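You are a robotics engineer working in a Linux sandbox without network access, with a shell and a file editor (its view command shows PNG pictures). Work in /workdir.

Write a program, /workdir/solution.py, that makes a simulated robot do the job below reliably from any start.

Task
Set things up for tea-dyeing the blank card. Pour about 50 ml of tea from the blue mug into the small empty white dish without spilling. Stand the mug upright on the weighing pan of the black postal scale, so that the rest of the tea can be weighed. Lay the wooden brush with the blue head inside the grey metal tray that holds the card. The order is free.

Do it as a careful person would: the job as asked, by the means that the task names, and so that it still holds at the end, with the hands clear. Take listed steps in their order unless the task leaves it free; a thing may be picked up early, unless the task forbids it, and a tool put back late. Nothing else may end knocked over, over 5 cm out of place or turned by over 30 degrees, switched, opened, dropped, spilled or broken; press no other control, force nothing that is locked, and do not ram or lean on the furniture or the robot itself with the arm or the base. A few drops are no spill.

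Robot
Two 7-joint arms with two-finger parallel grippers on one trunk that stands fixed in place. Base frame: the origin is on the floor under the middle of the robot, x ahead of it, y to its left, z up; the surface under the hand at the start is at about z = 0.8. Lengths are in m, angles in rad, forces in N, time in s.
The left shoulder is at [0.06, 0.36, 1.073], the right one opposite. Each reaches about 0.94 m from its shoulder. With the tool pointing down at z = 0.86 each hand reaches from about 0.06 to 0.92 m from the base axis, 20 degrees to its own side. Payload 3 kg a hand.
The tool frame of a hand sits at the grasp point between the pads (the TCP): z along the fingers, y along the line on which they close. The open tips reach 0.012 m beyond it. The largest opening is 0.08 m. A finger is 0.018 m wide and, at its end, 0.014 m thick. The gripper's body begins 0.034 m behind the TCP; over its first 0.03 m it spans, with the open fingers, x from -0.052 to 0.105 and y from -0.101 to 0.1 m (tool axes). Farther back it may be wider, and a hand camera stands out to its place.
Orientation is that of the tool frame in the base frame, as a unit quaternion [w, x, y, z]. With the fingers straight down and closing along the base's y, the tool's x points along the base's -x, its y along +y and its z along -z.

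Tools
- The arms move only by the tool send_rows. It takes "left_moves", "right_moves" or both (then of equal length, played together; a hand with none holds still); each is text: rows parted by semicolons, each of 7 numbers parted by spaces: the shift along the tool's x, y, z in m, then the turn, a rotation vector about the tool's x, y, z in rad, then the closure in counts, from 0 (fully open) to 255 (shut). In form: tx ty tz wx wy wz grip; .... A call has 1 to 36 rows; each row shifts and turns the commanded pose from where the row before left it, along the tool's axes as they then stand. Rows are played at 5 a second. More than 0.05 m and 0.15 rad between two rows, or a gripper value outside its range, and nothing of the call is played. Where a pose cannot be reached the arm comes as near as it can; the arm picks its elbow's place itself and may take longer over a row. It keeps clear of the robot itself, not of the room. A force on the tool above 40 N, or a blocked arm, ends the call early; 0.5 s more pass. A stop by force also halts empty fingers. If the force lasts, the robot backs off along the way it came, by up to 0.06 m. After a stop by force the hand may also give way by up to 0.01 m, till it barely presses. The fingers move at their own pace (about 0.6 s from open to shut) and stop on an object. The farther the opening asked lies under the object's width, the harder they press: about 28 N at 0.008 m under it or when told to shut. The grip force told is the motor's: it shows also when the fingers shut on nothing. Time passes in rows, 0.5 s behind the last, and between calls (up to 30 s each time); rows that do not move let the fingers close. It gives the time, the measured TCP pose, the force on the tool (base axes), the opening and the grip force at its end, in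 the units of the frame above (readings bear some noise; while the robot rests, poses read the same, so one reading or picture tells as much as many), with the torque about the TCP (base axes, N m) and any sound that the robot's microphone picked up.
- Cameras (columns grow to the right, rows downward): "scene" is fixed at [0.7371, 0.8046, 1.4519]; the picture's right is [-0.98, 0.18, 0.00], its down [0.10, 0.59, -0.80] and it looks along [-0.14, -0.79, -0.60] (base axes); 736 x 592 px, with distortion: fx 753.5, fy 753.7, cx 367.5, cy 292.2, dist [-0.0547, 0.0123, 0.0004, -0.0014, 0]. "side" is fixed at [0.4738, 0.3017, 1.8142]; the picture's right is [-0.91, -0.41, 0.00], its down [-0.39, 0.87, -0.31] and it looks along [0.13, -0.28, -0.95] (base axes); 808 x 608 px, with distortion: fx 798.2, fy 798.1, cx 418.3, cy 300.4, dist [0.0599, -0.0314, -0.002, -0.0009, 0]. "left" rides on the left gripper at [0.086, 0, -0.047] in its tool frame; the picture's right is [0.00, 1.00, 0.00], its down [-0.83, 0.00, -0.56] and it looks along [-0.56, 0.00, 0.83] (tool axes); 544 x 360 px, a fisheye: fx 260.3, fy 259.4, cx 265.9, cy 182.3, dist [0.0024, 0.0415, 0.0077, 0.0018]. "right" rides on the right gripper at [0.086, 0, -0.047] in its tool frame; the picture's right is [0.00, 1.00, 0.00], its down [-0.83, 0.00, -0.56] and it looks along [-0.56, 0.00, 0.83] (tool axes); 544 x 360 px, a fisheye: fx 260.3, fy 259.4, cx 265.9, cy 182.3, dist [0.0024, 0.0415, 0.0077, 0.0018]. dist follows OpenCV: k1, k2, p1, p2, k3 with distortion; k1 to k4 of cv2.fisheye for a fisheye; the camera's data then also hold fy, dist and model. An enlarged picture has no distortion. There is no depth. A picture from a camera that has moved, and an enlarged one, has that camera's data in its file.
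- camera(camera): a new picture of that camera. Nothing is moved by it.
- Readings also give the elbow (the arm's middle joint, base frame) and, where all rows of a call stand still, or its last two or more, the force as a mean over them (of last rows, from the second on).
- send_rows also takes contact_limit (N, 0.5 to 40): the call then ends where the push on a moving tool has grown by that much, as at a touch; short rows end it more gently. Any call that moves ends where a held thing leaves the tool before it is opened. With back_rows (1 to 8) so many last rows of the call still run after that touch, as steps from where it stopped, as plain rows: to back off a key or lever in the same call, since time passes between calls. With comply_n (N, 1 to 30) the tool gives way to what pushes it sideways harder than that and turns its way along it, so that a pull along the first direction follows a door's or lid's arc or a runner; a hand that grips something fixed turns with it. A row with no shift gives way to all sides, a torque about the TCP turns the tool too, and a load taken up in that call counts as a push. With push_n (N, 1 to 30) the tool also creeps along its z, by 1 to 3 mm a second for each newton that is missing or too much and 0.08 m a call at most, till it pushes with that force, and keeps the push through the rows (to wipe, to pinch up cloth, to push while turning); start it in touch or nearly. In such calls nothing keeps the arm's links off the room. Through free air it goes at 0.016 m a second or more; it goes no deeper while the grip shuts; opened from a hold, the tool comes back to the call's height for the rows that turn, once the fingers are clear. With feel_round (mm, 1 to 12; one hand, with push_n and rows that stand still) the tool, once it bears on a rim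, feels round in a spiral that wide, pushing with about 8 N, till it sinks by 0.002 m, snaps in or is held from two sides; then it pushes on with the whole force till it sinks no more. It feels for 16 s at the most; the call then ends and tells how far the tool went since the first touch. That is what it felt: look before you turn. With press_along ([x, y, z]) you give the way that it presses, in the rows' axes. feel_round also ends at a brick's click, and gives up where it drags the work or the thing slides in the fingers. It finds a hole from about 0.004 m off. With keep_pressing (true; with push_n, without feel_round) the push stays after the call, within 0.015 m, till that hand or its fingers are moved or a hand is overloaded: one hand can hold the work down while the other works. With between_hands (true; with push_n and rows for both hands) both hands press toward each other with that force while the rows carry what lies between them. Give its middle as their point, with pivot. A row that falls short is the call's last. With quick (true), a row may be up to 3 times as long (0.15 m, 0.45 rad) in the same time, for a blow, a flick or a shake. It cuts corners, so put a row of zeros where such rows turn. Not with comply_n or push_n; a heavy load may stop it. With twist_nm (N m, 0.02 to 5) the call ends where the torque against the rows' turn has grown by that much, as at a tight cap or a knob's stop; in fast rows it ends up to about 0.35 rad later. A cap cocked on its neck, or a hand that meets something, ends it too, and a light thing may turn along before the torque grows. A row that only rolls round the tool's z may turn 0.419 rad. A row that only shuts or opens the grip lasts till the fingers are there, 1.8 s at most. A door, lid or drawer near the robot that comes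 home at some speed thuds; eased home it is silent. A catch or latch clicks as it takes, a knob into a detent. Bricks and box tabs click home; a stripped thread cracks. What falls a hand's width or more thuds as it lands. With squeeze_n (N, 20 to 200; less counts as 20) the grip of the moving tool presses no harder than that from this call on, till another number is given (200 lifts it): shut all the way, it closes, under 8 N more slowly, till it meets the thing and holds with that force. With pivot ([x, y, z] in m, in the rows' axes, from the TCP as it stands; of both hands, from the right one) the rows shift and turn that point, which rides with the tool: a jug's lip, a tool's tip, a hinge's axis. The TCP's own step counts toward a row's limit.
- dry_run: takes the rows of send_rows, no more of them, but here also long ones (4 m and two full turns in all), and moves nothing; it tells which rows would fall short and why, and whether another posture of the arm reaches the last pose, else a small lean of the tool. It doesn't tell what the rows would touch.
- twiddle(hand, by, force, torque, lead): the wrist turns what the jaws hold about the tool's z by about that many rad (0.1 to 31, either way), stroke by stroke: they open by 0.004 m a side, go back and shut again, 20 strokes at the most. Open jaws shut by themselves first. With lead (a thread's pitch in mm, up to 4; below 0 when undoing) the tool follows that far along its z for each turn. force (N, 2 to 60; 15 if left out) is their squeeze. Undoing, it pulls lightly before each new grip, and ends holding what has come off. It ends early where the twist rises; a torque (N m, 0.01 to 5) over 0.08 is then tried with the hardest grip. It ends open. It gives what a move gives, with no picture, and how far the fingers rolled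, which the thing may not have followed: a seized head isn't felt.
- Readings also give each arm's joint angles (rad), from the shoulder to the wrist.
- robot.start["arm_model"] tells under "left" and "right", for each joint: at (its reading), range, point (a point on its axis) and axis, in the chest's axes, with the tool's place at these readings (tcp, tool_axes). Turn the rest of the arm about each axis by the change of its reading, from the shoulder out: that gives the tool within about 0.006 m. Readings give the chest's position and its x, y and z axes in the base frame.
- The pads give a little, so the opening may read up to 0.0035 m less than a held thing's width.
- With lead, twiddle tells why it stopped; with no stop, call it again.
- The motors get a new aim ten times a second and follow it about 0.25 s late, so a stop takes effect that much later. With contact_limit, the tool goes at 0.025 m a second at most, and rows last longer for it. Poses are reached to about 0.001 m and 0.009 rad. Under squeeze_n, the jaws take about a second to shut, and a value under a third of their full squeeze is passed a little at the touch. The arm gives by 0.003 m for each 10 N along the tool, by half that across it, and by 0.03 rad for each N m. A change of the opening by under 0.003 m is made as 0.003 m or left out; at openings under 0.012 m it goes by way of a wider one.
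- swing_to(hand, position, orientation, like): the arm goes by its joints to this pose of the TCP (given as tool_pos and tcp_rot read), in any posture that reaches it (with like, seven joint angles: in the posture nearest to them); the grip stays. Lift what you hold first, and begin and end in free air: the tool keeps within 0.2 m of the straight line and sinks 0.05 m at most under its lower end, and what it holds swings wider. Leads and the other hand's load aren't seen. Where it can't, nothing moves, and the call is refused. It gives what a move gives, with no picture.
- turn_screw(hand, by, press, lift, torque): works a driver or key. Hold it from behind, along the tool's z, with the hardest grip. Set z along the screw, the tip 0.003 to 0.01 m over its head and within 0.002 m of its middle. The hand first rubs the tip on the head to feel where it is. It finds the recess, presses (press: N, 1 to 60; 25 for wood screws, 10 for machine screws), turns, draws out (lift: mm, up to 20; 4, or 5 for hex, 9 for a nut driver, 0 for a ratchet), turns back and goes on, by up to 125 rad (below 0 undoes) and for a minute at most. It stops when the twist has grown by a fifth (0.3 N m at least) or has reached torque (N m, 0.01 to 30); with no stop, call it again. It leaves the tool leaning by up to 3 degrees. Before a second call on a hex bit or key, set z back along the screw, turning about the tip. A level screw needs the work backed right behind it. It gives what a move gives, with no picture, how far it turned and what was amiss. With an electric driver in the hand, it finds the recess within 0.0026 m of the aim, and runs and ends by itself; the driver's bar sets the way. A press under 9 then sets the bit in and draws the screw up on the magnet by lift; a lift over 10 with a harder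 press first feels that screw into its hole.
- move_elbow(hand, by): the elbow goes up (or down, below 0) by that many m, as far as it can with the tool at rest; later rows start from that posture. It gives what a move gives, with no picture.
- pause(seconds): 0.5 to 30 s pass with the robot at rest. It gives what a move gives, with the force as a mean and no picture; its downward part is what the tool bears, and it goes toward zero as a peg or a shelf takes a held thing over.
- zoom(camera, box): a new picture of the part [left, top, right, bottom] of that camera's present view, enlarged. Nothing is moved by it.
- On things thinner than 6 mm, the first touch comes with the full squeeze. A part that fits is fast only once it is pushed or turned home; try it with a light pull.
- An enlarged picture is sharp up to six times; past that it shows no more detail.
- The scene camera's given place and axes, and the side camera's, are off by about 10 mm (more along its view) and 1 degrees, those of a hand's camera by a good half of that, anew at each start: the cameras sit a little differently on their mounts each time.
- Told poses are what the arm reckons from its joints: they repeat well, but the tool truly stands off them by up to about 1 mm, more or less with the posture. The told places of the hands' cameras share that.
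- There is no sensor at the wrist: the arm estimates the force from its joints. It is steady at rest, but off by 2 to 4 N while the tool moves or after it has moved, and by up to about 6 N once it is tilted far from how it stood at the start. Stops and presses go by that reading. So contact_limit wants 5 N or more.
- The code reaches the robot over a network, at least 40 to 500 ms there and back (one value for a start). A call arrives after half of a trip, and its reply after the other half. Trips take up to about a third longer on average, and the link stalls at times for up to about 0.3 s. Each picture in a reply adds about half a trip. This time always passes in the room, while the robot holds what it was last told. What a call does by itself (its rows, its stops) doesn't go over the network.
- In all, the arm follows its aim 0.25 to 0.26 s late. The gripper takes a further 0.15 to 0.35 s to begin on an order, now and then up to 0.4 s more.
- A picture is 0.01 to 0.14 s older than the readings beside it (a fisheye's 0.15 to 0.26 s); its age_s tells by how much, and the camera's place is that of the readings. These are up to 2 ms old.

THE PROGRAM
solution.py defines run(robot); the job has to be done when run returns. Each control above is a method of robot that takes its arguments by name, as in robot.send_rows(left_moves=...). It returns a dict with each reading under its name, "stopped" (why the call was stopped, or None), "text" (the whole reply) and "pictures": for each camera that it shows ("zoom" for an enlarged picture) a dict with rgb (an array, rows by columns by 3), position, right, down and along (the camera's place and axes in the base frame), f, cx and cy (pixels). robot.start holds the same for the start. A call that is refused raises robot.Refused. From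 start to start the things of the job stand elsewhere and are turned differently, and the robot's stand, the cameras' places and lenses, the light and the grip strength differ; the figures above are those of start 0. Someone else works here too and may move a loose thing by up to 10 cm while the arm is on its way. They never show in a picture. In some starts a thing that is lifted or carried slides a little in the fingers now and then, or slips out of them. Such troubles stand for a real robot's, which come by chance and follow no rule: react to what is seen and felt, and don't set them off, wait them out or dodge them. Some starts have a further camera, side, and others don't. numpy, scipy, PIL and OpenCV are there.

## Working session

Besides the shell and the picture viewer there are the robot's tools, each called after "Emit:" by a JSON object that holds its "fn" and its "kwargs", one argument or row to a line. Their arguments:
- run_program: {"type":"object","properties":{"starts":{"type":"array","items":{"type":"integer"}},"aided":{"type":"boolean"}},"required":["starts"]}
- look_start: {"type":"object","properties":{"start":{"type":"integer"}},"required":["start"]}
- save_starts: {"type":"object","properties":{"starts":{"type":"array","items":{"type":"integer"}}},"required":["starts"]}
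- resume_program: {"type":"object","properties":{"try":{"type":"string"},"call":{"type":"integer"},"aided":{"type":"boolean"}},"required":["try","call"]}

Start 0 reads:
t: 0.0
left_tool_pos: [0.4976, 0.2276, 1.109]
left_tcp_rot: [0.001, 0.0, 1.0, 0.0]
left_wrist_force: [0.0, 0.0, 0.0]
left_moment: [0.0, 0.0, 0.0]
left_grip_width: 0.08
left_grip_force: 0.1
left_joint angles: [0.122, -0.305, 0.157, 2.297, 0.052, 1.145, 0.251]
left_elbow: [0.041, 0.349, 1.399]
right_tool_pos: [0.5729, -0.156, 1.0808]
right_tcp_rot: [0.001, 0.001, 1.0, 0.0]
right_wrist_force: [0.0, 0.0, 0.0]
right_moment: [0.0, 0.0, 0.0]
right_grip_width: 0.08
right_grip_force: 0.0
right_joint angles: [0.309, 0.005, 0.07, 2.035, -0.002, 1.1, 0.38]
right_elbow: [0.1379, -0.329, 1.3886]
chest position: [0.0, 0.0001, 1.0731]
chest axes: [[1.0, -0.0002, 0.0], [0.0002, 1.0, 0.0], [0.0, 0.0, 1.0]]
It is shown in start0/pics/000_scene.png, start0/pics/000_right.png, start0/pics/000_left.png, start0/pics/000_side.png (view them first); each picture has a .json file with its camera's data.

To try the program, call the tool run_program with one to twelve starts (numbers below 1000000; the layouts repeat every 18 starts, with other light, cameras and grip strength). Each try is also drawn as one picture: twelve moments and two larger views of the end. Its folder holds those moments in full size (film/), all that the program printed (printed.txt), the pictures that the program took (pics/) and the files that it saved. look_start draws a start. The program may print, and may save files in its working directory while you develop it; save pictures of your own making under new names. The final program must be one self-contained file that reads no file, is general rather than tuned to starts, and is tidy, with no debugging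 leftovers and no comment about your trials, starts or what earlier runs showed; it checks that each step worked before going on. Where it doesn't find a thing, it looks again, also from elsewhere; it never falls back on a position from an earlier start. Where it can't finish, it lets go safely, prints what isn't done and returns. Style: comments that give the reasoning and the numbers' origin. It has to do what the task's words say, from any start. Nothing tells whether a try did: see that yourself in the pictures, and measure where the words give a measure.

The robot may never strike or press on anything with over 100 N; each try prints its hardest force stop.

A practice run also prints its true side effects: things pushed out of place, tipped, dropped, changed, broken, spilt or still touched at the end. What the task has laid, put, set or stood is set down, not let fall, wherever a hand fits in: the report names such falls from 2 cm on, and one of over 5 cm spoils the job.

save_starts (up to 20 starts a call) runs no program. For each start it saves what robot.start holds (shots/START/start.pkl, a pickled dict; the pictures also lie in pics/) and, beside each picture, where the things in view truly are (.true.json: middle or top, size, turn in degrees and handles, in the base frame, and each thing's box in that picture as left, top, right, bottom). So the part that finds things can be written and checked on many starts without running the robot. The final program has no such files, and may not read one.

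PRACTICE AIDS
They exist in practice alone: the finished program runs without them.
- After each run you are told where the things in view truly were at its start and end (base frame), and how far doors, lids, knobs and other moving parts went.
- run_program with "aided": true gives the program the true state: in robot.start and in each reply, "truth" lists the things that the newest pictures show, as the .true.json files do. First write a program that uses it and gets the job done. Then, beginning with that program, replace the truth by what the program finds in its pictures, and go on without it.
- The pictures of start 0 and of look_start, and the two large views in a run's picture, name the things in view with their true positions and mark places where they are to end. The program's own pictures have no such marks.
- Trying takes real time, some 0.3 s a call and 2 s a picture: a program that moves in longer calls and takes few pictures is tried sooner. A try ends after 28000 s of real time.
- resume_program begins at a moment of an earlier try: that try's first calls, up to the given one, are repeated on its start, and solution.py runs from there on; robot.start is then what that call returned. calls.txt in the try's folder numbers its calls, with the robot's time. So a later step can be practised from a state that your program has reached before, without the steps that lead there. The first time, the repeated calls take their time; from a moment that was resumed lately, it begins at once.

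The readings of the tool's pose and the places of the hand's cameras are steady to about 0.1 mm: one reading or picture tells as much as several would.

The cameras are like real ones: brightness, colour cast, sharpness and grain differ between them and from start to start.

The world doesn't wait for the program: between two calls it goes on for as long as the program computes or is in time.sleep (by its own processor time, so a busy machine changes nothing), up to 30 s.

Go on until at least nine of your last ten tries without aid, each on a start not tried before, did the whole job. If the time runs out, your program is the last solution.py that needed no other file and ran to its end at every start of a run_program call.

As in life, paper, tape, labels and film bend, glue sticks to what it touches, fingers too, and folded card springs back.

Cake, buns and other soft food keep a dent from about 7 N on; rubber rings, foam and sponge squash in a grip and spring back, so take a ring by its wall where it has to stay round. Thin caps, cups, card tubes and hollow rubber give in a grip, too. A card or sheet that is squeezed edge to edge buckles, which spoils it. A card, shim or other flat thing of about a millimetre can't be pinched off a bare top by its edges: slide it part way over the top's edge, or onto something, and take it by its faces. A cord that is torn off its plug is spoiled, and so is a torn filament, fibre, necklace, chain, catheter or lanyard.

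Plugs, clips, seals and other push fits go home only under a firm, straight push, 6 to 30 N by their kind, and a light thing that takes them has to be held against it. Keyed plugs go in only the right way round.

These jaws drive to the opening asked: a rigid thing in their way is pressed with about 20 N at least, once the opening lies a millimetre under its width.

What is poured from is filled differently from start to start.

```bash
cd /workdir; ls -laR . | head -60; cat start0/pics/*.json; nproc; python3 -c "import cv2, numpy, scipy; print(cv2.__version__, numpy.__version__, scipy.__version__)"; python3 --version; pip list 2>/dev/null
```

```text
.:
total 16
drwxr-xr-x  4 agent agent 4096 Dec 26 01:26 .
drwxr-xr-x 22 root  root  4096 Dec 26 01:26 ..
drwxr-xr-x  2 agent agent 4096 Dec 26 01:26 pics
drwxr-xr-x  3 agent agent 4096 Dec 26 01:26 start0

./pics:
total 8
drwxr-xr-x 2 agent agent 4096 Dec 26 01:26 .
drwxr-xr-x 4 agent agent 4096 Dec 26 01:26 ..

./start0:
total 12
drwxr-xr-x 3 agent agent 4096 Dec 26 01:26 .
drwxr-xr-x 4 agent agent 4096 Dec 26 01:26 ..
drwxr-xr-x 2 agent agent 4096 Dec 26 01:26 pics

./start0/pics:
total 1844
drwxr-xr-x 2 agent agent   4096 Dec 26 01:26 .
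drwxr-xr-x 3 agent agent   4096 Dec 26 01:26 ..
-rw-r--r-- 1 agent agent    272 Jan  1  1970 000_left.json
-rw-r--r-- 1 agent agent 276901 Jan  1  1970 000_left.png
-rw-r--r-- 1 agent agent    270 Jan  1  1970 000_right.json
-rw-r--r-- 1 agent agent 281550 Jan  1  1970 000_right.png
-rw-r--r-- 1 agent agent    276 Jan  1  1970 000_scene.json
-rw-r--r-- 1 agent agent 649593 Jan  1  1970 000_scene.png
-rw-r--r-- 1 agent agent    278 Jan  1  1970 000_side.json
-rw-r--r-- 1 agent agent 648067 Jan  1  1970 000_side.png
{"position": [0.4116, 0.2275, 1.1564], "right": [-0.0004, 1.0, -0.0011], "down": [0.8268, 0.0009, 0.5625], "along": [0.5625, -0.0006, -0.8268], "f": 260.3, "cx": 265.9, "cy": 182.3, "fy": 259.4, "dist": [0.0024, 0.0415, 0.0077, 0.0018], "model": "fisheye", "age_s": 0.199}{"position": [0.4863, -0.1555, 1.1289], "right": [0.0004, 1.0, -0.0013], "down": [0.827, 0.0004, 0.5622], "along": [0.5622, -0.0014, -0.827], "f": 260.3, "cx": 265.9, "cy": 182.3, "fy": 259.4, "dist": [0.0024, 0.0415, 0.0077, 0.0018], "model": "fisheye", "age_s": 0.209}{"position": [0.7371, 0.8046, 1.4519], "right": [-0.9844, 0.1759, 0.0], "down": [0.1046, 0.5858, -0.8037], "along": [-0.1413, -0.7912, -0.5951], "f": 753.5, "cx": 367.5, "cy": 292.2, "fy": 753.7, "dist": [-0.0547, 0.0123, 0.0004, -0.0014, 0], "model": "radial", "age_s": 0.08}{"position": [0.4738, 0.3017, 1.8142], "right": [-0.9113, -0.4117, 0.0], "down": [-0.3918, 0.8671, -0.3076], "along": [0.1267, -0.2804, -0.9515], "f": 798.2, "cx": 418.3, "cy": 300.4, "fy": 798.1, "dist": [0.0599, -0.0314, -0.002, -0.0009, 0], "model": "radial", "age_s": 0.072}2
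4.12.0 2.3.5 1.16.1
Python 3.13.15
```

View /workdir/start0/pics/000_scene.png

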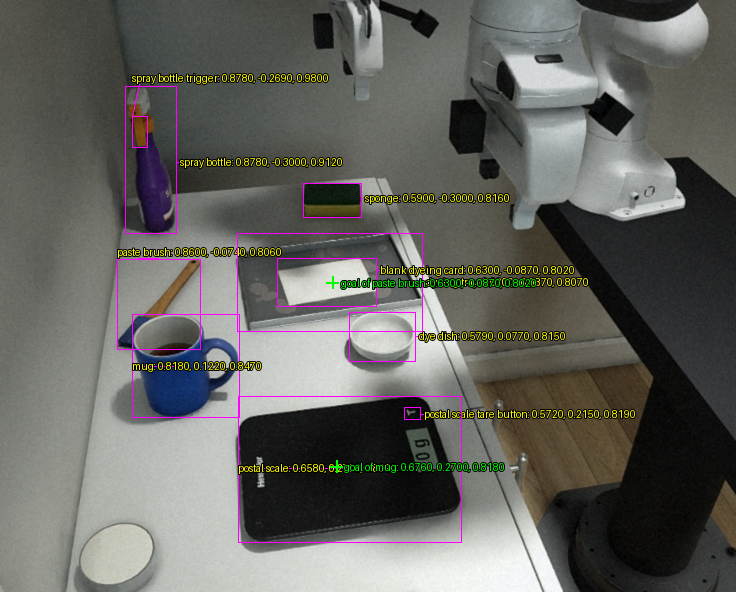

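View /workdir/start0/pics/000_side.png

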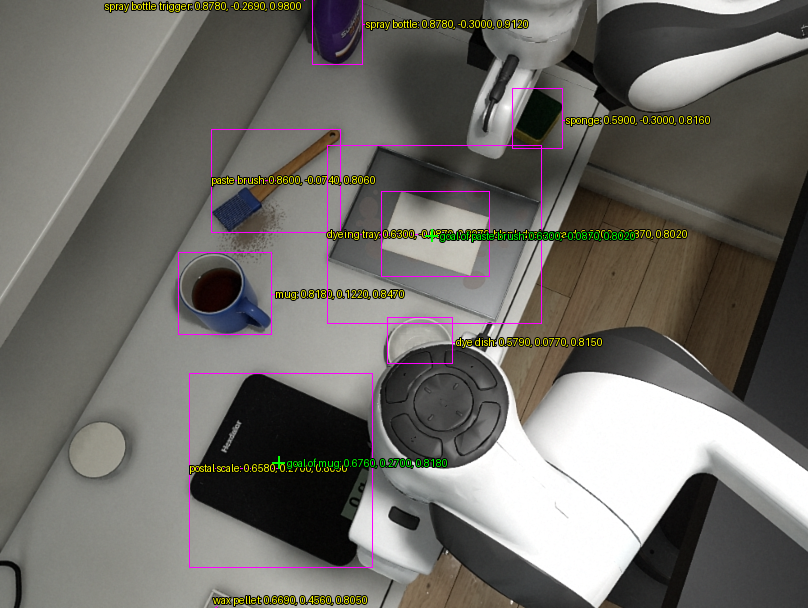

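View /workdir/start0/pics/000_left.png

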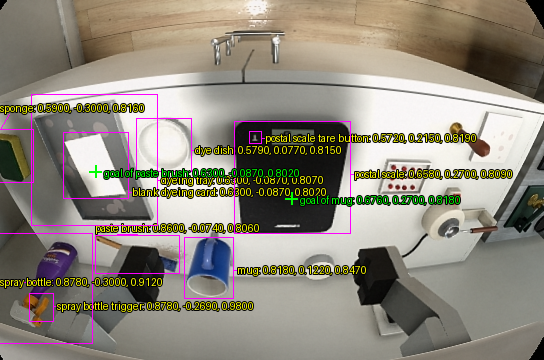

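View /workdir/start0/pics/000_right.png

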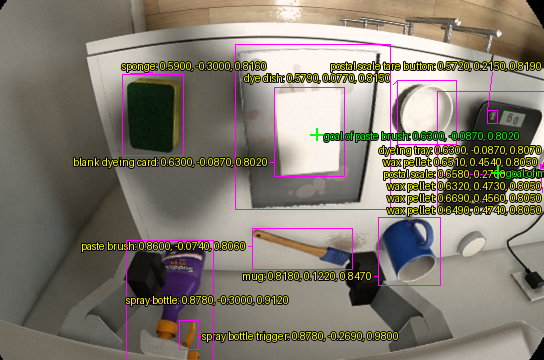

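Emit:
{"fn": "save_starts", "kwargs": {
  "starts": [0,1,2,3,4,5,6,7,8,9,10,11,12,13,14,15,16,17]
}}

```text
shots/0: start.pkl, pics/000_scene.true.json, pics/000_right.true.json, pics/000_left.true.json, pics/000_side.true.json
shots/1: start.pkl, pics/000_scene.true.json, pics/000_right.true.json, pics/000_left.true.json, pics/000_side.true.json
shots/2: start.pkl, pics/000_scene.true.json, pics/000_right.true.json, pics/000_left.true.json, pics/000_side.true.json
shots/3: start.pkl, pics/000_scene.true.json, pics/000_right.true.json, pics/000_left.true.json, pics/000_side.true.json
shots/4: start.pkl, pics/000_scene.true.json, pics/000_right.true.json, pics/000_left.true.json, pics/000_side.true.json
shots/5: start.pkl, pics/000_scene.true.json, pics/000_right.true.json, pics/000_left.true.json, pics/000_side.true.json
shots/6: start.pkl, pics/000_scene.true.json, pics/000_right.true.json, pics/000_left.true.json, pics/000_side.true.json
shots/7: start.pkl, pics/000_scene.true.json, pics/000_right.true.json, pics/000_left.true.json, pics/000_side.true.json
shots/8: start.pkl, pics/000_scene.true.json, pics/000_right.true.json, pics/000_left.true.json, pics/000_side.true.json
shots/9: start.pkl, pics/000_scene.true.json, pics/000_right.true.json, pics/000_left.true.json, pics/000_side.true.json
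shots/10: start.pkl, pics/000_scene.true.json, pics/000_right.true.json, pics/000_left.true.json, pics/000_side.true.json
shots/11: start.pkl, pics/000_scene.true.json, pics/000_right.true.json, pics/000_left.true.json, pics/000_side.true.json
shots/12: start.pkl, pics/000_scene.true.json, pics/000_right.true.json, pics/000_left.true.json, pics/000_side.true.json
shots/13: start.pkl, pics/000_scene.true.json, pics/000_right.true.json, pics/000_left.true.json, pics/000_side.true.json
shots/14: start.pkl, pics/000_scene.true.json, pics/000_right.true.json, pics/000_left.true.json, pics/000_side.true.json
shots/15: start.pkl, pics/000_scene.true.json, pics/000_right.true.json, pics/000_left.true.json, pics/000_side.true.json
shots/16: start.pkl, pics/000_scene.true.json, pics/000_right.true.json, pics/000_left.true.json, pics/000_side.true.json
shots/17: start.pkl, pics/000_scene.true.json, pics/000_right.true.json, pics/000_left.true.json, pics/000_side.true.json
```

```bash
cd /workdir; ls shots/0 shots/0/pics; cat shots/0/pics/000_scene.true.json; echo; cat shots/0/pics/000_left.true.json; python3 -c "
import pickle
s=pickle.load(open('shots/0/start.pkl','rb'))
for k,v in s.items():
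    if k=='pictures':
        for c,p in v.items(): print(c,{kk:(vv if kk!='rgb' else vv.shape) for kk,vv in p.items()})
    else: print(k,repr(v))
"
```

```text
shots/0:
pics
start.pkl

shots/0/pics:
000_left.json
000_left.png
000_left.true.json
000_right.json
000_right.png
000_right.true.json
000_scene.json
000_scene.png
000_scene.true.json
000_side.json
000_side.png
000_side.true.json
{"time_s": 0.0, "things": [{"name": "mug", "centre": [0.818, 0.122, 0.847], "size": [0.116, 0.078, 0.095], "yaw": 172.0, "tilt": 0, "foot_top_z": [0.8, 0.895], "handles": [[0.765, 0.129, 0.855]], "box": [132, 314, 239, 417]}, {"name": "dye dish", "centre": [0.579, 0.077, 0.815], "size": [0.085, 0.083, 0.03], "yaw": 157.0, "tilt": 0, "foot_top_z": [0.8, 0.83], "box": [349, 312, 415, 361]}, {"name": "postal scale pan", "top": [0.676, 0.27, 0.818], "size": [0.146, 0.14], "yaw": -90.0}, {"name": "paste brush", "centre": [0.86, -0.074, 0.806], "size": [0.206, 0.036, 0.011], "yaw": 66.0, "tilt": 0, "foot_top_z": [0.8, 0.811], "handles": [[0.844, -0.109, 0.805]], "box": [117, 259, 200, 349]}, {"name": "dyeing tray", "top": [0.63, -0.087, 0.802], "size": [0.236, 0.176], "yaw": 3.0}, {"name": "dyeing tray", "centre": [0.63, -0.087, 0.807], "size": [0.24, 0.18, 0.014], "yaw": 3.0, "tilt": 0, "foot_top_z": [0.8, 0.814], "box": [237, 233, 422, 331]}, {"name": "blank dyeing card", "centre": [0.63, -0.087, 0.802], "size": [0.127, 0.089, 0.0], "yaw": 6.0, "tilt": 0, "foot_top_z": [0.802, 0.802], "box": [277, 258, 376, 306]}, {"name": "postal scale tare button", "centre": [0.572, 0.215, 0.819], "handles": [[0.572, 0.215, 0.821]], "moves": "slides", "axis": [0.0, 0.0, -1.0], "now": -0.0, "shut_open": [0.0, 0.002], "box": [404, 407, 420, 419]}, {"name": "sponge", "centre": [0.59, -0.3, 0.816], "corners":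 [[0.639, -0.278, 0.803], [0.551, -0.263, 0.803], [0.541, -0.322, 0.817], [0.629, -0.337, 0.829]], "top_z": 0.832, "box": [303, 183, 361, 217]}, {"name": "postal scale", "centre": [0.658, 0.27, 0.809], "size": [0.17, 0.22, 0.018], "yaw": -90.0, "tilt": 0, "foot_top_z": [0.8, 0.818], "box": [238, 396, 461, 542]}, {"name": "spray bottle trigger", "centre": [0.878, -0.269, 0.98], "handles": [[0.878, -0.262, 0.975]], "moves": "turns", "axis": [-1.0, 0.0, 0.0], "pivot": [0.878, -0.273, 1.003], "now": -0.0, "shut_open": [0.0, 20.0], "box": [132, 116, 147, 147]}, {"name": "spray bottle", "centre": [0.878, -0.3, 0.912], "size": [0.099, 0.052, 0.225], "yaw": -90.0, "tilt": 0, "foot_top_z": [0.8, 1.025], "box": [125, 86, 176, 233]}, {"name": "wax pellet", "centre": [0.651, 0.454, 0.805], "size": [0.01, 0.01, 0.005], "yaw": 29.0, "tilt": 0, "foot_top_z": [0.803, 0.808]}, {"name": "wax pellet", "centre": [0.632, 0.473, 0.805], "size": [0.01, 0.01, 0.005], "yaw": -56.0, "tilt": 0, "foot_top_z": [0.803, 0.808]}, {"name": "wax pellet", "centre": [0.669, 0.456, 0.805], "size": [0.01, 0.01, 0.005], "yaw": 97.0, "tilt": 0, "foot_top_z": [0.803, 0.808]}, {"name": "wax pellet", "centre": [0.649, 0.474, 0.805], "size": [0.01, 0.01, 0.005], "yaw": 12.0, "tilt": 0, "foot_top_z": [0.803, 0.808]}]}
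{"time_s": 0.0, "things": [{"name": "mug", "centre": [0.818, 0.122, 0.847], "size": [0.116, 0.078, 0.095], "yaw": 172.0, "tilt": 0, "foot_top_z": [0.8, 0.895], "handles": [[0.765, 0.129, 0.855]], "box": [184, 237, 233, 298]}, {"name": "dye dish", "centre": [0.579, 0.077, 0.815], "size": [0.085, 0.083, 0.03], "yaw": 157.0, "tilt": 0, "foot_top_z": [0.8, 0.83], "box": [136, 118, 191, 171]}, {"name": "postal scale pan", "top": [0.676, 0.27, 0.818], "size": [0.146, 0.14], "yaw": -90.0}, {"name": "paste brush", "centre": [0.86, -0.074, 0.806], "size": [0.206, 0.036, 0.011], "yaw": 66.0, "tilt": 0, "foot_top_z": [0.8, 0.811], "handles": [[0.844, -0.109, 0.805]], "box": [95, 235, 179, 273]}, {"name": "dyeing tray", "top": [0.63, -0.087, 0.802], "size": [0.236, 0.176], "yaw": 3.0}, {"name": "dyeing tray", "centre": [0.63, -0.087, 0.807], "size": [0.24, 0.18, 0.014], "yaw": 3.0, "tilt": 0, "foot_top_z": [0.8, 0.814], "box": [31, 94, 157, 225]}, {"name": "blank dyeing card", "centre": [0.63, -0.087, 0.802], "size": [0.127, 0.089, 0.0], "yaw": 6.0, "tilt": 0, "foot_top_z": [0.802, 0.802], "box": [63, 132, 128, 198]}, {"name": "postal scale tare button", "centre": [0.572, 0.215, 0.819], "handles": [[0.572, 0.215, 0.821]], "moves": "slides", "axis": [0.0, 0.0, -1.0], "now": -0.0, "shut_open": [0.0, 0.002], "box": [249, 131, 261, 143]}, {"name": "sponge", "centre": [0.59, -0.3, 0.816], "corners": [[0.639, -0.278, 0.803], [0.551, -0.263, 0.803], [0.541, -0.322, 0.817], [0.629, -0.337, 0.829]], "top_z": 0.832, "box": [-14, 129, 33, 182]}, {"name": "postal scale", "centre": [0.658, 0.27, 0.809], "size": [0.17, 0.22, 0.018], "yaw": -90.0, "tilt": 0, "foot_top_z": [0.8, 0.818], "box": [234, 121, 350, 233]}, {"name": "spray bottle trigger", "centre": [0.878, -0.269, 0.98], "handles": [[0.878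, -0.262, 0.975]], "moves": "turns", "axis": [-1.0, 0.0, 0.0], "pivot": [0.878, -0.273, 1.003], "now": -0.0, "shut_open": [0.0, 20.0], "box": [29, 293, 53, 321]}, {"name": "spray bottle", "centre": [0.878, -0.3, 0.912], "size": [0.099, 0.052, 0.225], "yaw": -90.0, "tilt": 0, "foot_top_z": [0.8, 1.025], "box": [-2, 233, 92, 343]}, {"name": "wax pellet", "centre": [0.651, 0.454, 0.805], "size": [0.01, 0.01, 0.005], "yaw": 29.0, "tilt": 0, "foot_top_z": [0.803, 0.808]}, {"name": "wax pellet", "centre": [0.632, 0.473, 0.805], "size": [0.01, 0.01, 0.005], "yaw": -56.0, "tilt": 0, "foot_top_z": [0.803, 0.808]}, {"name": "wax pellet", "centre": [0.669, 0.456, 0.805], "size": [0.01, 0.01, 0.005], "yaw": 97.0, "tilt": 0, "foot_top_z": [0.803, 0.808]}, {"name": "wax pellet", "centre": [0.649, 0.474, 0.805], "size": [0.01, 0.01, 0.005], "yaw": 12.0, "tilt": 0, "foot_top_z": [0.803, 0.808]}]}stopped None
text 't: 0.0\nleft_tool_pos: [0.4976, 0.2276, 1.109]\nleft_tcp_rot: [0.001, 0.0, 1.0, 0.0]\nleft_wrist_force: [0.0, 0.0, 0.0]\nleft_moment: [0.0, 0.0, 0.0]\nleft_grip_width: 0.08\nleft_grip_force: 0.1\nleft_joint angles: [0.122, -0.305, 0.157, 2.297, 0.052, 1.145, 0.251]\nleft_elbow: [0.041, 0.349, 1.399]\nright_tool_pos: [0.5729, -0.156, 1.0808]\nright_tcp_rot: [0.001, 0.001, 1.0, 0.0]\nright_wrist_force: [0.0, 0.0, 0.0]\nright_moment: [0.0, 0.0, 0.0]\nright_grip_width: 0.08\nright_grip_force: 0.0\nright_joint angles: [0.309, 0.005, 0.07, 2.035, -0.002, 1.1, 0.38]\nright_elbow: [0.1379, -0.329, 1.3886]\nchest position: [0.0, 0.0001, 1.0731]\nchest axes: [[1.0, -0.0002, 0.0], [0.0002, 1.0, 0.0], [0.0, 0.0, 1.0]]'
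t 0.0
left_tool_pos [0.4976, 0.2276, 1.109]
left_tcp_rot [0.001, 0.0, 1.0, 0.0]
left_wrist_force [0.0, 0.0, 0.0]
left_moment [0.0, 0.0, 0.0]
left_grip_width 0.08
left_grip_force 0.1
left_joint angles [0.122, -0.305, 0.157, 2.297, 0.052, 1.145, 0.251]
left_elbow [0.041, 0.349, 1.399]
right_tool_pos [0.5729, -0.156, 1.0808]
right_tcp_rot [0.001, 0.001, 1.0, 0.0]
right_wrist_force [0.0, 0.0, 0.0]
right_moment [0.0, 0.0, 0.0]
right_grip_width 0.08
right_grip_force 0.0
right_joint angles [0.309, 0.005, 0.07, 2.035, -0.002, 1.1, 0.38]
right_elbow [0.1379, -0.329, 1.3886]
chest position [0.0, 0.0001, 1.0731]
chest axes [[1.0, -0.0002, 0.0], [0.0002, 1.0, 0.0], [0.0, 0.0, 1.0]]
scene {'position': array([0.7371, 0.8046, 1.4519]), 'right': array([-0.9844,  0.1759,  0.    ]), 'down': array([ 0.1046,  0.5858, -0.8037]), 'along': array([-0.1413, -0.7912, -0.5951]), 'f': 753.5, 'cx': 367.5, 'cy': 292.2, 'fy': 753.7, 'dist': array([-0.0547,  0.0123,  0.0004, -0.0014,  0.    ]), 'model': 'radial', 'age_s': 0.08, 'rgb': (592, 736, 3)}
right {'position': array([ 0.4863, -0.1555,  1.1289]), 'right': array([ 4.0e-04,  1.0e+00, -1.3e-03]), 'down': array([8.270e-01, 4.000e-04, 5.622e-01]), 'along': array([ 0.5622, -0.0014, -0.827 ]), 'f': 260.3, 'cx': 265.9, 'cy': 182.3, 'fy': 259.4, 'dist': array([0.0024, 0.0415, 0.0077, 0.0018]), 'model': 'fisheye', 'age_s': 0.209, 'rgb': (360, 544, 3)}
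left {'position': array([0.4116, 0.2275, 1.1564]), 'right': array([-4.0e-04,  1.0e+00, -1.1e-03]), 'down': array([0.8268, 0.0009, 0.5625]), 'along': array([ 5.625e-01, -6.000e-04, -8.268e-01]), 'f': 260.3, 'cx': 265.9, 'cy': 182.3, 'fy': 259.4, 'dist': array([0.0024, 0.0415, 0.0077, 0.0018]), 'model': 'fisheye', 'age_s': 0.199, 'rgb': (360, 544, 3)}
side {'position': array([0.4738, 0.3017, 1.8142]), 'right': array([-0.9113, -0.4117,  0.    ]), 'down': array([-0.3918,  0.8671, -0.3076]), 'along': array([ 0.1267, -0.2804, -0.9515]), 'f': 798.2, 'cx': 418.3, 'cy': 300.4, 'fy': 798.1, 'dist': array([ 0.0599, -0.0314, -0.002 , -0.0009,  0.    ]), 'model': 'radial', 'age_s': 0.072, 'rgb': (608, 808, 3)}
arm_model {'left': {'at': [0.12217, -0.30508, 0.15778, 2.29703, 0.05149, 1.14546, 0.25115], 'range': [[-2.86234, 2.86234], [-1.72788, 1.72788], [-2.86234, 2.86234], [0.10472, 3.03687], [-2.86234, 2.86234], [-0.57596, 3.12414], [-3.64774, 2.07694]], 'point': [[0.06, 0.36, 0.0], [0.06, 0.36, 0.0], [-0.0342, 0.3716, 0.3014], [0.0413, 0.3492, 0.3259], [0.4121, 0.2496, 0.2429], [0.4121, 0.2496, 0.2429], [0.4975, 0.2277, 0.136]], 'axis': [[0.0, 0.0, -1.0], [0.1218, 0.9926, 0.0], [0.2981, -0.0366, -0.9538], [0.269, 0.962, 0.0472], [-0.8827, 0.2267, 0.4115], [0.2488, 0.9685, 0.0003], [-0.0013, 0.0001, 1.0]], 'slides': [False, False, False, False, False, False, False], 'tcp': [0.4976, 0.2277, 0.036], 'tool_axes': [[-1.0, 0.0003, -0.0013], [0.0003, 1.0, -0.0001], [0.0013, -0.0001, -1.0]]}, 'right': {'at': [0.30892, 0.00593, 0.07034, 2.03575, -0.0014, 1.09921, 0.38066], 'range': [[-2.86234, 2.86234], [-1.72788, 1.72788], [-2.86234, 2.86234], [0.10472, 3.03687], [-2.86234, 2.86234], [-0.57596, 3.12414], [-3.64774, 2.07694]], 'point': [[0.06, -0.36, 0.0], [0.06, -0.36, 0.0], [0.0618, -0.3594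, 0.316], [0.1384, -0.3289, 0.3155], [0.4911, -0.1883, 0.2148], [0.4911, -0.1883, 0.2148], [0.5729, -0.1557, 0.1079]], 'axis': [[0.0, 0.0, 1.0], [-0.3041, 0.9526, 0.0], [0.0056, 0.0018, 1.0], [-0.3702, 0.929, 0.0004], [0.8278, 0.3301, -0.4537], [-0.3708, 0.9287, -0.0009], [0.001, -0.0005, -1.0]], 'slides': [False, False, False, False, False, False, False], 'tcp': [0.573, -0.1558, 0.0079], 'tool_axes': [[-1.0, 0.0008, -0.001], [0.0008, 1.0, -0.0005], [0.001, -0.0005, -1.0]]}}
```

```bash
cd /workdir; mkdir -p dev; cat > dev/common.py <<'E'
import pickle, json, glob, numpy as np
def load(i):
    s=pickle.load(open(f'/workdir/shots/{i}/start.pkl','rb'))
    T={}
    for f in sorted(glob.glob(f'/workdir/shots/{i}/pics/*.true.json')):
        for t in json.load(open(f))['things']:
            n=t['name']+('_top' if 'top' in t else '')
            T.setdefault(n,t)
    return s,T
E
cd dev; python3 -c "
from common import *
for i in range(18):
    s,T=load(i)
    print('==',i,list(s['pictures']),s['left_tool_pos'],s['right_tool_pos'],s['chest position'],s['pictures']['scene']['position'],s['pictures']['scene']['rgb'].shape)
    for n in ['mug','dye dish','postal scale','postal scale pan_top','paste brush','dyeing tray','blank dyeing card']:
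        t=T.get(n)
        if t: print('   ',n,t.get('centre',t.get('top')),t['size'],t['yaw'],t.get('handles',''),t.get('foot_top_z',''))
        else: print('   ',n,None)
    print('    others',[(n,t.get('centre')) for n,t in T.items() if n not in ['mug','dye dish','postal scale','postal scale pan_top','paste brush','dyeing tray','blank dyeing card','dyeing tray_top','postal scale tare button','spray bottle trigger']])
"
```

```text
== 0 ['scene', 'right', 'left', 'side'] [0.4976, 0.2276, 1.109] [0.5729, -0.156, 1.0808] [0.0, 0.0001, 1.0731] [0.7371 0.8046 1.4519] (592, 736, 3)
    mug [0.818, 0.122, 0.847] [0.116, 0.078, 0.095] 172.0 [[0.765, 0.129, 0.855]] [0.8, 0.895]
    dye dish [0.579, 0.077, 0.815] [0.085, 0.083, 0.03] 157.0  [0.8, 0.83]
    postal scale [0.658, 0.27, 0.809] [0.17, 0.22, 0.018] -90.0  [0.8, 0.818]
    postal scale pan_top [0.676, 0.27, 0.818] [0.146, 0.14] -90.0  
    paste brush [0.86, -0.074, 0.806] [0.206, 0.036, 0.011] 66.0 [[0.844, -0.109, 0.805]] [0.8, 0.811]
    dyeing tray [0.63, -0.087, 0.807] [0.24, 0.18, 0.014] 3.0  [0.8, 0.814]
    blank dyeing card [0.63, -0.087, 0.802] [0.127, 0.089, 0.0] 6.0  [0.802, 0.802]
    others [('sponge', [0.59, -0.3, 0.816]), ('spray bottle', [0.878, -0.3, 0.912]), ('wax pellet', [0.651, 0.454, 0.805])]
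== 1 ['scene', 'right', 'left', 'side'] [0.4804, 0.1953, 1.1557] [0.521, -0.2118, 1.1387] [-0.0002, -0.0001, 1.0729] [0.6273 0.7805 1.403 ] (592, 736, 3)
    mug [0.811, 0.073, 0.847] [0.116, 0.078, 0.095] 141.0 [[0.769, 0.107, 0.855]] [0.8, 0.895]
    dye dish [0.547, 0.121, 0.815] [0.085, 0.083, 0.03] -163.0  [0.8, 0.83]
    postal scale [0.56, 0.276, 0.809] [0.17, 0.22, 0.018] -90.0  [0.8, 0.818]
    postal scale pan_top [0.578, 0.276, 0.818] [0.146, 0.14] -90.0  
    paste brush [0.77, -0.126, 0.806] [0.206, 0.036, 0.011] -97.0 [[0.775, -0.088, 0.805]] [0.8, 0.811]
    dyeing tray [0.569, -0.109, 0.807] [0.24, 0.18, 0.014] -97.0  [0.8, 0.814]
    blank dyeing card [0.569, -0.109, 0.802] [0.127, 0.089, 0.0] -94.0  [0.802, 0.802]
    others [('sponge', [0.54, -0.35, 0.816]), ('spray bottle', [0.78, -0.295, 0.912]), ('wax pellet', [0.579, 0.401, 0.805])]
== 2 ['scene', 'right', 'left', 'side'] [0.6098, 0.2035, 1.1533] [0.601, -0.2879, 1.1292] [0.0002, -0.0001, 1.073] [ 0.0616 -0.5637  1.4031] (592, 736, 3)
    mug [0.824, 0.06, 0.847] [0.116, 0.078, 0.095] -66.0 [[0.846, 0.011, 0.855]] [0.8, 0.895]
    dye dish [0.629, 0.007, 0.815] [0.085, 0.083, 0.03] 94.0  [0.8, 0.83]
    postal scale [0.597, 0.17, 0.809] [0.17, 0.22, 0.018] -90.0  [0.8, 0.818]
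    postal scale pan_top [0.615, 0.17, 0.818] [0.146, 0.14] -90.0  
    paste brush [0.801, -0.206, 0.806] [0.206, 0.036, 0.011] -74.0 [[0.79, -0.169, 0.805]] [0.8, 0.811]
    dyeing tray [0.545, -0.185, 0.807] [0.24, 0.18, 0.014] 83.0  [0.8, 0.814]
    blank dyeing card [0.545, -0.185, 0.802] [0.127, 0.089, 0.0] 86.0  [0.802, 0.802]
    others [('sponge', [0.54, -0.4, 0.816]), ('spray bottle', [0.817, -0.4, 0.912]), ('wax pellet', [0.579, 0.351, 0.805])]
== 3 ['scene', 'right', 'left', 'side'] [0.5306, 0.2347, 1.0707] [0.5854, -0.2268, 1.1261] [-0.0, 0.0, 1.073] [0.4773 1.1212 1.5614] (592, 736, 3)
    mug [0.801, 0.057, 0.847] [0.116, 0.078, 0.095] -19.0 [[0.852, 0.039, 0.855]] [0.8, 0.895]
    dye dish [0.58, 0.134, 0.815] [0.085, 0.083, 0.03] -90.0  [0.8, 0.83]
    postal scale [0.61, 0.274, 0.809] [0.17, 0.22, 0.018] -90.0  [0.8, 0.818]
    postal scale pan_top [0.628, 0.274, 0.818] [0.146, 0.14] -90.0  
    paste brush [0.833, -0.129, 0.806] [0.206, 0.036, 0.011] 156.0 [[0.868, -0.145, 0.805]] [0.8, 0.811]
    dyeing tray None
    blank dyeing card None
    others [('wax pellet', [0.629, 0.401, 0.805]), ('sponge', [0.59, -0.35, 0.816]), ('spray bottle', [0.83, -0.297, 0.912])]
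== 4 ['scene', 'right', 'left', 'side'] [0.5634, 0.1819, 1.0781] [0.5572, -0.3456, 1.0868] [-0.0, 0.0002, 1.073] [0.5567 0.925  1.6149] (592, 736, 3)
    mug [0.81, -0.167, 0.847] [0.116, 0.078, 0.095] 153.0 [[0.762, -0.143, 0.855]] [0.8, 0.895]
    dye dish [0.53, 0.045, 0.815] [0.085, 0.083, 0.03] -90.0  [0.8, 0.83]
    postal scale [0.56, 0.185, 0.809] [0.17, 0.22, 0.018] -90.0  [0.8, 0.818]
    postal scale pan_top [0.578, 0.185, 0.818] [0.146, 0.14] -90.0  
    paste brush [0.71, -0.215, 0.806] [0.206, 0.036, 0.011] -90.0 [[0.71, -0.177, 0.805]] [0.8, 0.811]
    dyeing tray [0.56, -0.135, 0.807] [0.24, 0.18, 0.014] -90.0  [0.8, 0.814]
    blank dyeing card [0.56, -0.135, 0.802] [0.127, 0.089, 0.0] -87.0  [0.802, 0.802]
    others [('sponge', [0.54, -0.35, 0.816]), ('spray bottle', [0.78, -0.385, 0.912]), ('wax pellet', [0.579, 0.401, 0.805]), ('paste tin', [0.79, 0.265, 0.811])]
== 5 ['scene', 'right', 'left', 'side'] [0.5282, 0.2735, 1.1609] [0.5735, -0.1351, 1.1358] [-0.0001, -0.0, 1.0728] [0.1417 1.083  1.5632] (592, 736, 3)
    mug [0.732, 0.075, 0.847] [0.116, 0.078, 0.095] 96.0 [[0.726, 0.128, 0.855]] [0.8, 0.895]
    dye dish [0.48, 0.136, 0.815] [0.085, 0.083, 0.03] -90.0  [0.8, 0.83]
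    postal scale [0.51, 0.276, 0.809] [0.17, 0.22, 0.018] -90.0  [0.8, 0.818]
    postal scale pan_top [0.528, 0.276, 0.818] [0.146, 0.14] -90.0  
    paste brush [0.728, -0.109, 0.806] [0.206, 0.036, 0.011] 9.0 [[0.69, -0.115, 0.805]] [0.8, 0.811]
    dyeing tray [0.51, -0.044, 0.807] [0.24, 0.18, 0.014] -90.0  [0.8, 0.814]
    blank dyeing card [0.51, -0.044, 0.802] [0.127, 0.089, 0.0] -87.0  [0.802, 0.802]
    others [('spray bottle', [0.73, -0.295, 0.912]), ('wax pellet', [0.529, 0.401, 0.805])]
== 6 ['scene', 'right', 'left', 'side'] [0.5693, 0.2385, 1.0794] [0.4833, -0.2436, 1.0967] [0.0001, 0.0, 1.073] [ 0.561  -0.5819  1.645 ] (592, 736, 3)
    mug [0.813, -0.008, 0.847] [0.116, 0.078, 0.095] -162.0 [[0.762, -0.025, 0.855]] [0.8, 0.895]
    dye dish [0.53, 0.018, 0.815] [0.085, 0.083, 0.03] -90.0  [0.8, 0.83]
    postal scale [0.56, 0.158, 0.809] [0.17, 0.22, 0.018] -90.0  [0.8, 0.818]
    postal scale pan_top [0.578, 0.158, 0.818] [0.146, 0.14] -90.0  
    paste brush [0.764, -0.216, 0.806] [0.206, 0.036, 0.011] -57.0 [[0.743, -0.184, 0.805]] [0.8, 0.811]
    dyeing tray [0.56, -0.162, 0.807] [0.24, 0.18, 0.014] -90.0  [0.8, 0.814]
    blank dyeing card [0.56, -0.162, 0.802] [0.127, 0.089, 0.0] -87.0  [0.802, 0.802]
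    others [('sponge', [0.54, -0.35, 0.816]), ('wax pellet', [0.579, 0.401, 0.805])]
== 7 ['scene', 'right', 'left', 'side'] [0.4681, 0.2583, 1.1239] [0.525, -0.1248, 1.1188] [-0.0, -0.0001, 1.0731] [0.5893 0.751  1.5186] (592, 736, 3)
    mug [0.782, 0.076, 0.847] [0.116, 0.078, 0.095] 79.0 [[0.792, 0.129, 0.855]] [0.8, 0.895]
    dye dish [0.554, 0.13, 0.815] [0.085, 0.083, 0.03] -90.0  [0.8, 0.83]
    postal scale [0.584, 0.27, 0.809] [0.17, 0.22, 0.018] -90.0  [0.8, 0.818]
    postal scale pan_top [0.602, 0.27, 0.818] [0.146, 0.14] -90.0  
    paste brush [0.788, -0.117, 0.806] [0.206, 0.036, 0.011] 120.0 [[0.807, -0.151, 0.805]] [0.8, 0.811]
    dyeing tray [0.584, -0.05, 0.807] [0.24, 0.18, 0.014] -90.0  [0.8, 0.814]
    blank dyeing card [0.584, -0.05, 0.802] [0.127, 0.089, 0.0] -87.0  [0.802, 0.802]
    others [('sponge', [0.54, -0.3, 0.816]), ('wax pellet', [0.579, 0.451, 0.805])]
== 8 ['scene', 'right', 'left', 'side'] [0.4599, 0.301, 1.0614] [0.6012, -0.2102, 1.1508] [0.0001, 0.0, 1.0731] [0.6758 0.6507 1.5176] (592, 736, 3)
    mug [0.756, 0.221, 0.847] [0.116, 0.078, 0.095] -22.0 [[0.805, 0.201, 0.855]] [0.8, 0.895]
    dye dish [0.53, 0.129, 0.815] [0.085, 0.083, 0.03] -90.0  [0.8, 0.83]
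    postal scale [0.56, 0.269, 0.809] [0.17, 0.22, 0.018] -90.0  [0.8, 0.818]
    postal scale pan_top [0.578, 0.269, 0.818] [0.146, 0.14] -90.0  
    paste brush [0.6, -0.255, 0.806] [0.206, 0.036, 0.011] 178.0 [[0.639, -0.256, 0.805]] [0.8, 0.811]
    dyeing tray None
    blank dyeing card None
    others [('wax pellet', [0.579, 0.401, 0.805]), ('bee seal die', [0.5, 0.51, 0.844]), ('wax pellet tray', [0.6, 0.43, 0.806])]
== 9 ['scene', 'right', 'left', 'side'] [0.5269, 0.2824, 1.159] [0.6361, -0.1611, 1.1379] [0.0, 0.0001, 1.0728] [0.7747 0.6558 1.5078] (592, 736, 3)
    mug [0.799, 0.152, 0.847] [0.116, 0.078, 0.095] 73.0 [[0.815, 0.203, 0.855]] [0.8, 0.895]
    dye dish [0.58, 0.144, 0.815] [0.085, 0.083, 0.03] -90.0  [0.8, 0.83]
    postal scale [0.61, 0.284, 0.809] [0.17, 0.22, 0.018] -90.0  [0.8, 0.818]
    postal scale pan_top [0.628, 0.284, 0.818] [0.146, 0.14] -90.0  
    paste brush [0.769, -0.072, 0.806] [0.206, 0.036, 0.011] 78.0 [[0.761, -0.11, 0.805]] [0.8, 0.811]
    dyeing tray [0.621, -0.175, 0.807] [0.24, 0.18, 0.014] 88.0  [0.8, 0.814]
    blank dyeing card [0.621, -0.175, 0.802] [0.127, 0.089, 0.0] 91.0  [0.802, 0.802]
    others [('spray bottle', [0.83, -0.286, 0.912]), ('sponge', [0.59, -0.35, 0.816]), ('bee seal die', [0.55, 0.51, 0.844]), ('wax pellet', [0.629, 0.401, 0.805])]
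== 10 ['scene', 'right', 'left', 'side'] [0.4749, 0.3037, 1.0895] [0.6066, -0.1375, 1.0996] [-0.0002, 0.0002, 1.0729] [ 0.3433 -0.5419  1.5683] (592, 736, 3)
    mug [0.707, 0.192, 0.847] [0.116, 0.078, 0.095] 79.0 [[0.717, 0.245, 0.855]] [0.8, 0.895]
    dye dish [0.48, 0.121, 0.815] [0.085, 0.083, 0.03] -90.0  [0.8, 0.83]
    postal scale [0.51, 0.261, 0.809] [0.17, 0.22, 0.018] -90.0  [0.8, 0.818]
    postal scale pan_top [0.528, 0.261, 0.818] [0.146, 0.14] -90.0  
    paste brush [0.715, -0.083, 0.806] [0.206, 0.036, 0.011] 108.0 [[0.727, -0.12, 0.805]] [0.8, 0.811]
    dyeing tray [0.529, -0.166, 0.807] [0.24, 0.18, 0.014] -94.0  [0.8, 0.814]
    blank dyeing card [0.529, -0.166, 0.802] [0.127, 0.089, 0.0] -91.0  [0.802, 0.802]
    others [('spray bottle', [0.73, -0.309, 0.912]), ('wax pellet', [0.529, 0.401, 0.805])]
== 11 ['scene', 'right', 'left', 'side'] [0.565, 0.2242, 1.1644] [0.6117, -0.253, 1.0933] [0.0, -0.0001, 1.0731] [0.1496 0.9453 1.5958] (592, 736, 3)
    mug [0.805, 0.082, 0.847] [0.116, 0.078, 0.095] 136.0 [[0.767, 0.12, 0.855]] [0.8, 0.895]
    dye dish [0.58, 0.046, 0.815] [0.085, 0.083, 0.03] -90.0  [0.8, 0.83]
    postal scale [0.61, 0.186, 0.809] [0.17, 0.22, 0.018] -90.0  [0.8, 0.818]
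    postal scale pan_top [0.628, 0.186, 0.818] [0.146, 0.14] -90.0  
    paste brush [0.865, -0.154, 0.806] [0.206, 0.036, 0.011] 117.0 [[0.883, -0.189, 0.805]] [0.8, 0.811]
    dyeing tray [0.646, -0.133, 0.807] [0.24, 0.18, 0.014] -168.0  [0.8, 0.814]
    blank dyeing card [0.646, -0.133, 0.802] [0.127, 0.089, 0.0] -165.0  [0.802, 0.802]
    others [('sponge', [0.59, -0.35, 0.816]), ('spray bottle', [0.83, -0.384, 0.912]), ('wax pellet', [0.629, 0.401, 0.805])]
== 12 ['scene', 'right', 'left', 'side'] [0.6179, 0.3262, 1.1124] [0.67, -0.193, 1.1208] [-0.0, 0.0, 1.073] [0.2925 0.5369 1.5975] (592, 736, 3)
    mug [0.725, 0.124, 0.847] [0.116, 0.078, 0.095] -92.0 [[0.724, 0.07, 0.855]] [0.8, 0.895]
    dye dish [0.53, 0.116, 0.815] [0.085, 0.083, 0.03] -90.0  [0.8, 0.83]
    postal scale [0.56, 0.256, 0.809] [0.17, 0.22, 0.018] -90.0  [0.8, 0.818]
    postal scale pan_top [0.578, 0.256, 0.818] [0.146, 0.14] -90.0  
    paste brush [0.746, -0.088, 0.806] [0.206, 0.036, 0.011] -94.0 [[0.749, -0.05, 0.805]] [0.8, 0.811]
    dyeing tray None
    blank dyeing card None
    others [('spray bottle', [0.78, -0.315, 0.912]), ('wax pellet', [0.619, 0.406, 0.805]), ('wax pellet tray', [0.6, 0.43, 0.806])]
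== 13 ['scene', 'right', 'left', 'side'] [0.5412, 0.3266, 1.0952] [0.555, -0.1669, 1.1641] [-0.0002, -0.0, 1.0732] [0.3228 1.135  2.1598] (592, 736, 3)
    mug [0.788, 0.239, 0.847] [0.116, 0.078, 0.095] 73.0 [[0.804, 0.29, 0.855]] [0.8, 0.895]
    dye dish [0.53, 0.197, 0.815] [0.085, 0.083, 0.03] -90.0  [0.8, 0.83]
    postal scale [0.56, 0.337, 0.809] [0.17, 0.22, 0.018] -90.0  [0.8, 0.818]
    postal scale pan_top [0.578, 0.337, 0.818] [0.146, 0.14] -90.0  
    paste brush [0.649, -0.293, 0.806] [0.206, 0.036, 0.011] -97.0 [[0.654, -0.255, 0.805]] [0.8, 0.811]
    dyeing tray None
    blank dyeing card None
    others [('wax pellet', [0.601, 0.454, 0.805]), ('wax pellet tray', [0.6, 0.48, 0.806]), ('bee seal die', [0.5, 0.56, 0.844])]
== 14 ['scene', 'right', 'left', 'side'] [0.5674, 0.2071, 1.1649] [0.5445, -0.2258, 1.1378] [-0.0001, -0.0002, 1.0729] [0.3645 0.5849 1.4419] (592, 736, 3)
    mug [0.803, 0.103, 0.847] [0.116, 0.078, 0.095] 110.0 [[0.785, 0.153, 0.855]] [0.8, 0.895]
    dye dish [0.53, 0.031, 0.815] [0.085, 0.083, 0.03] -90.0  [0.8, 0.83]
    postal scale [0.56, 0.171, 0.809] [0.17, 0.22, 0.018] -90.0  [0.8, 0.818]
    postal scale pan_top [0.578, 0.171, 0.818] [0.146, 0.14] -90.0  
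    paste brush [0.745, -0.084, 0.806] [0.206, 0.036, 0.011] 111.0 [[0.759, -0.12, 0.805]] [0.8, 0.811]
    dyeing tray [0.56, -0.149, 0.807] [0.24, 0.18, 0.014] -90.0  [0.8, 0.814]
    blank dyeing card [0.56, -0.149, 0.802] [0.127, 0.089, 0.0] -87.0  [0.802, 0.802]
    others [('sponge', [0.54, -0.35, 0.816]), ('spray bottle', [0.78, -0.399, 0.912]), ('wax pellet', [0.601, 0.404, 0.805]), ('paste tin', [0.79, 0.251, 0.811])]
== 15 ['scene', 'right', 'left', 'side'] [0.5763, 0.2251, 1.1509] [0.511, -0.1787, 1.1574] [-0.0, -0.0001, 1.0731] [0.5477 1.0182 1.5608] (592, 736, 3)
    mug [0.763, 0.085, 0.847] [0.116, 0.078, 0.095] 168.0 [[0.711, 0.096, 0.855]] [0.8, 0.895]
    dye dish [0.526, 0.08, 0.815] [0.085, 0.083, 0.03] -90.0  [0.8, 0.83]
    postal scale [0.556, 0.22, 0.809] [0.17, 0.22, 0.018] -90.0  [0.8, 0.818]
    postal scale pan_top [0.574, 0.22, 0.818] [0.146, 0.14] -90.0  
    paste brush [0.706, -0.119, 0.806] [0.206, 0.036, 0.011] 58.0 [[0.686, -0.152, 0.805]] [0.8, 0.811]
    dyeing tray [0.502, -0.14, 0.807] [0.24, 0.18, 0.014] -101.0  [0.8, 0.814]
    blank dyeing card [0.502, -0.14, 0.802] [0.127, 0.089, 0.0] -98.0  [0.802, 0.802]
    others [('sponge', [0.49, -0.35, 0.816]), ('wax pellet', [0.551, 0.404, 0.805])]
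== 16 ['scene', 'right', 'left', 'side'] [0.6043, 0.3359, 1.1583] [0.4846, -0.193, 1.0673] [0.0002, 0.0002, 1.073] [ 0.5599 -0.138   1.8135] (592, 736, 3)
    mug [0.86, 0.109, 0.847] [0.116, 0.078, 0.095] -168.0 [[0.808, 0.098, 0.855]] [0.8, 0.895]
    dye dish [0.58, 0.124, 0.815] [0.085, 0.083, 0.03] -90.0  [0.8, 0.83]
    postal scale [0.61, 0.264, 0.809] [0.17, 0.22, 0.018] -90.0  [0.8, 0.818]
    postal scale pan_top [0.628, 0.264, 0.818] [0.146, 0.14] -90.0  
    paste brush [0.815, -0.101, 0.806] [0.206, 0.036, 0.011] -143.0 [[0.846, -0.078, 0.805]] [0.8, 0.811]
    dyeing tray [0.61, -0.056, 0.807] [0.24, 0.18, 0.014] -90.0  [0.8, 0.814]
    blank dyeing card [0.61, -0.056, 0.802] [0.127, 0.089, 0.0] -87.0  [0.802, 0.802]
    others [('sponge', [0.59, -0.35, 0.816]), ('wax pellet', [0.629, 0.401, 0.805]), ('bee seal die', [0.55, 0.51, 0.844])]
== 17 ['scene', 'right', 'left', 'side'] [0.458, 0.1591, 1.162] [0.5315, -0.2883, 1.1118] [0.0001, 0.0, 1.073] [0.5503 0.5843 1.5983] (592, 736, 3)
    mug [0.805, -0.059, 0.847] [0.116, 0.078, 0.095] 88.0 [[0.806, -0.006, 0.855]] [0.8, 0.895]
    dye dish [0.53, 0.03, 0.815] [0.085, 0.083, 0.03] -90.0  [0.8, 0.83]
    postal scale [0.56, 0.17, 0.809] [0.17, 0.22, 0.018] -90.0  [0.8, 0.818]
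    postal scale pan_top [0.578, 0.17, 0.818] [0.146, 0.14] -90.0  
    paste brush [0.767, -0.207, 0.806] [0.206, 0.036, 0.011] -27.0 [[0.733, -0.189, 0.805]] [0.8, 0.811]
    dyeing tray [0.56, -0.15, 0.807] [0.24, 0.18, 0.014] -90.0  [0.8, 0.814]
    blank dyeing card [0.56, -0.15, 0.802] [0.127, 0.089, 0.0] -87.0  [0.802, 0.802]
    others [('sponge', [0.54, -0.35, 0.816]), ('spray bottle', [0.78, -0.4, 0.912]), ('wax pellet', [0.579, 0.401, 0.805])]
```

```bash
cd /workdir/dev; python3 -c "
from common import *
import cv2
for k in range(3):
    ims=[cv2.resize(load(i)[0]['pictures']['scene']['rgb'],(640,512),interpolation=cv2.INTER_AREA) for i in range(6*k,6*k+6)]
    m=np.vstack([np.hstack(ims[:3]),np.hstack(ims[3:])])
    cv2.imwrite(f'scene{k}.png',m[...,::-1])
"
```

```text
(no output)
```

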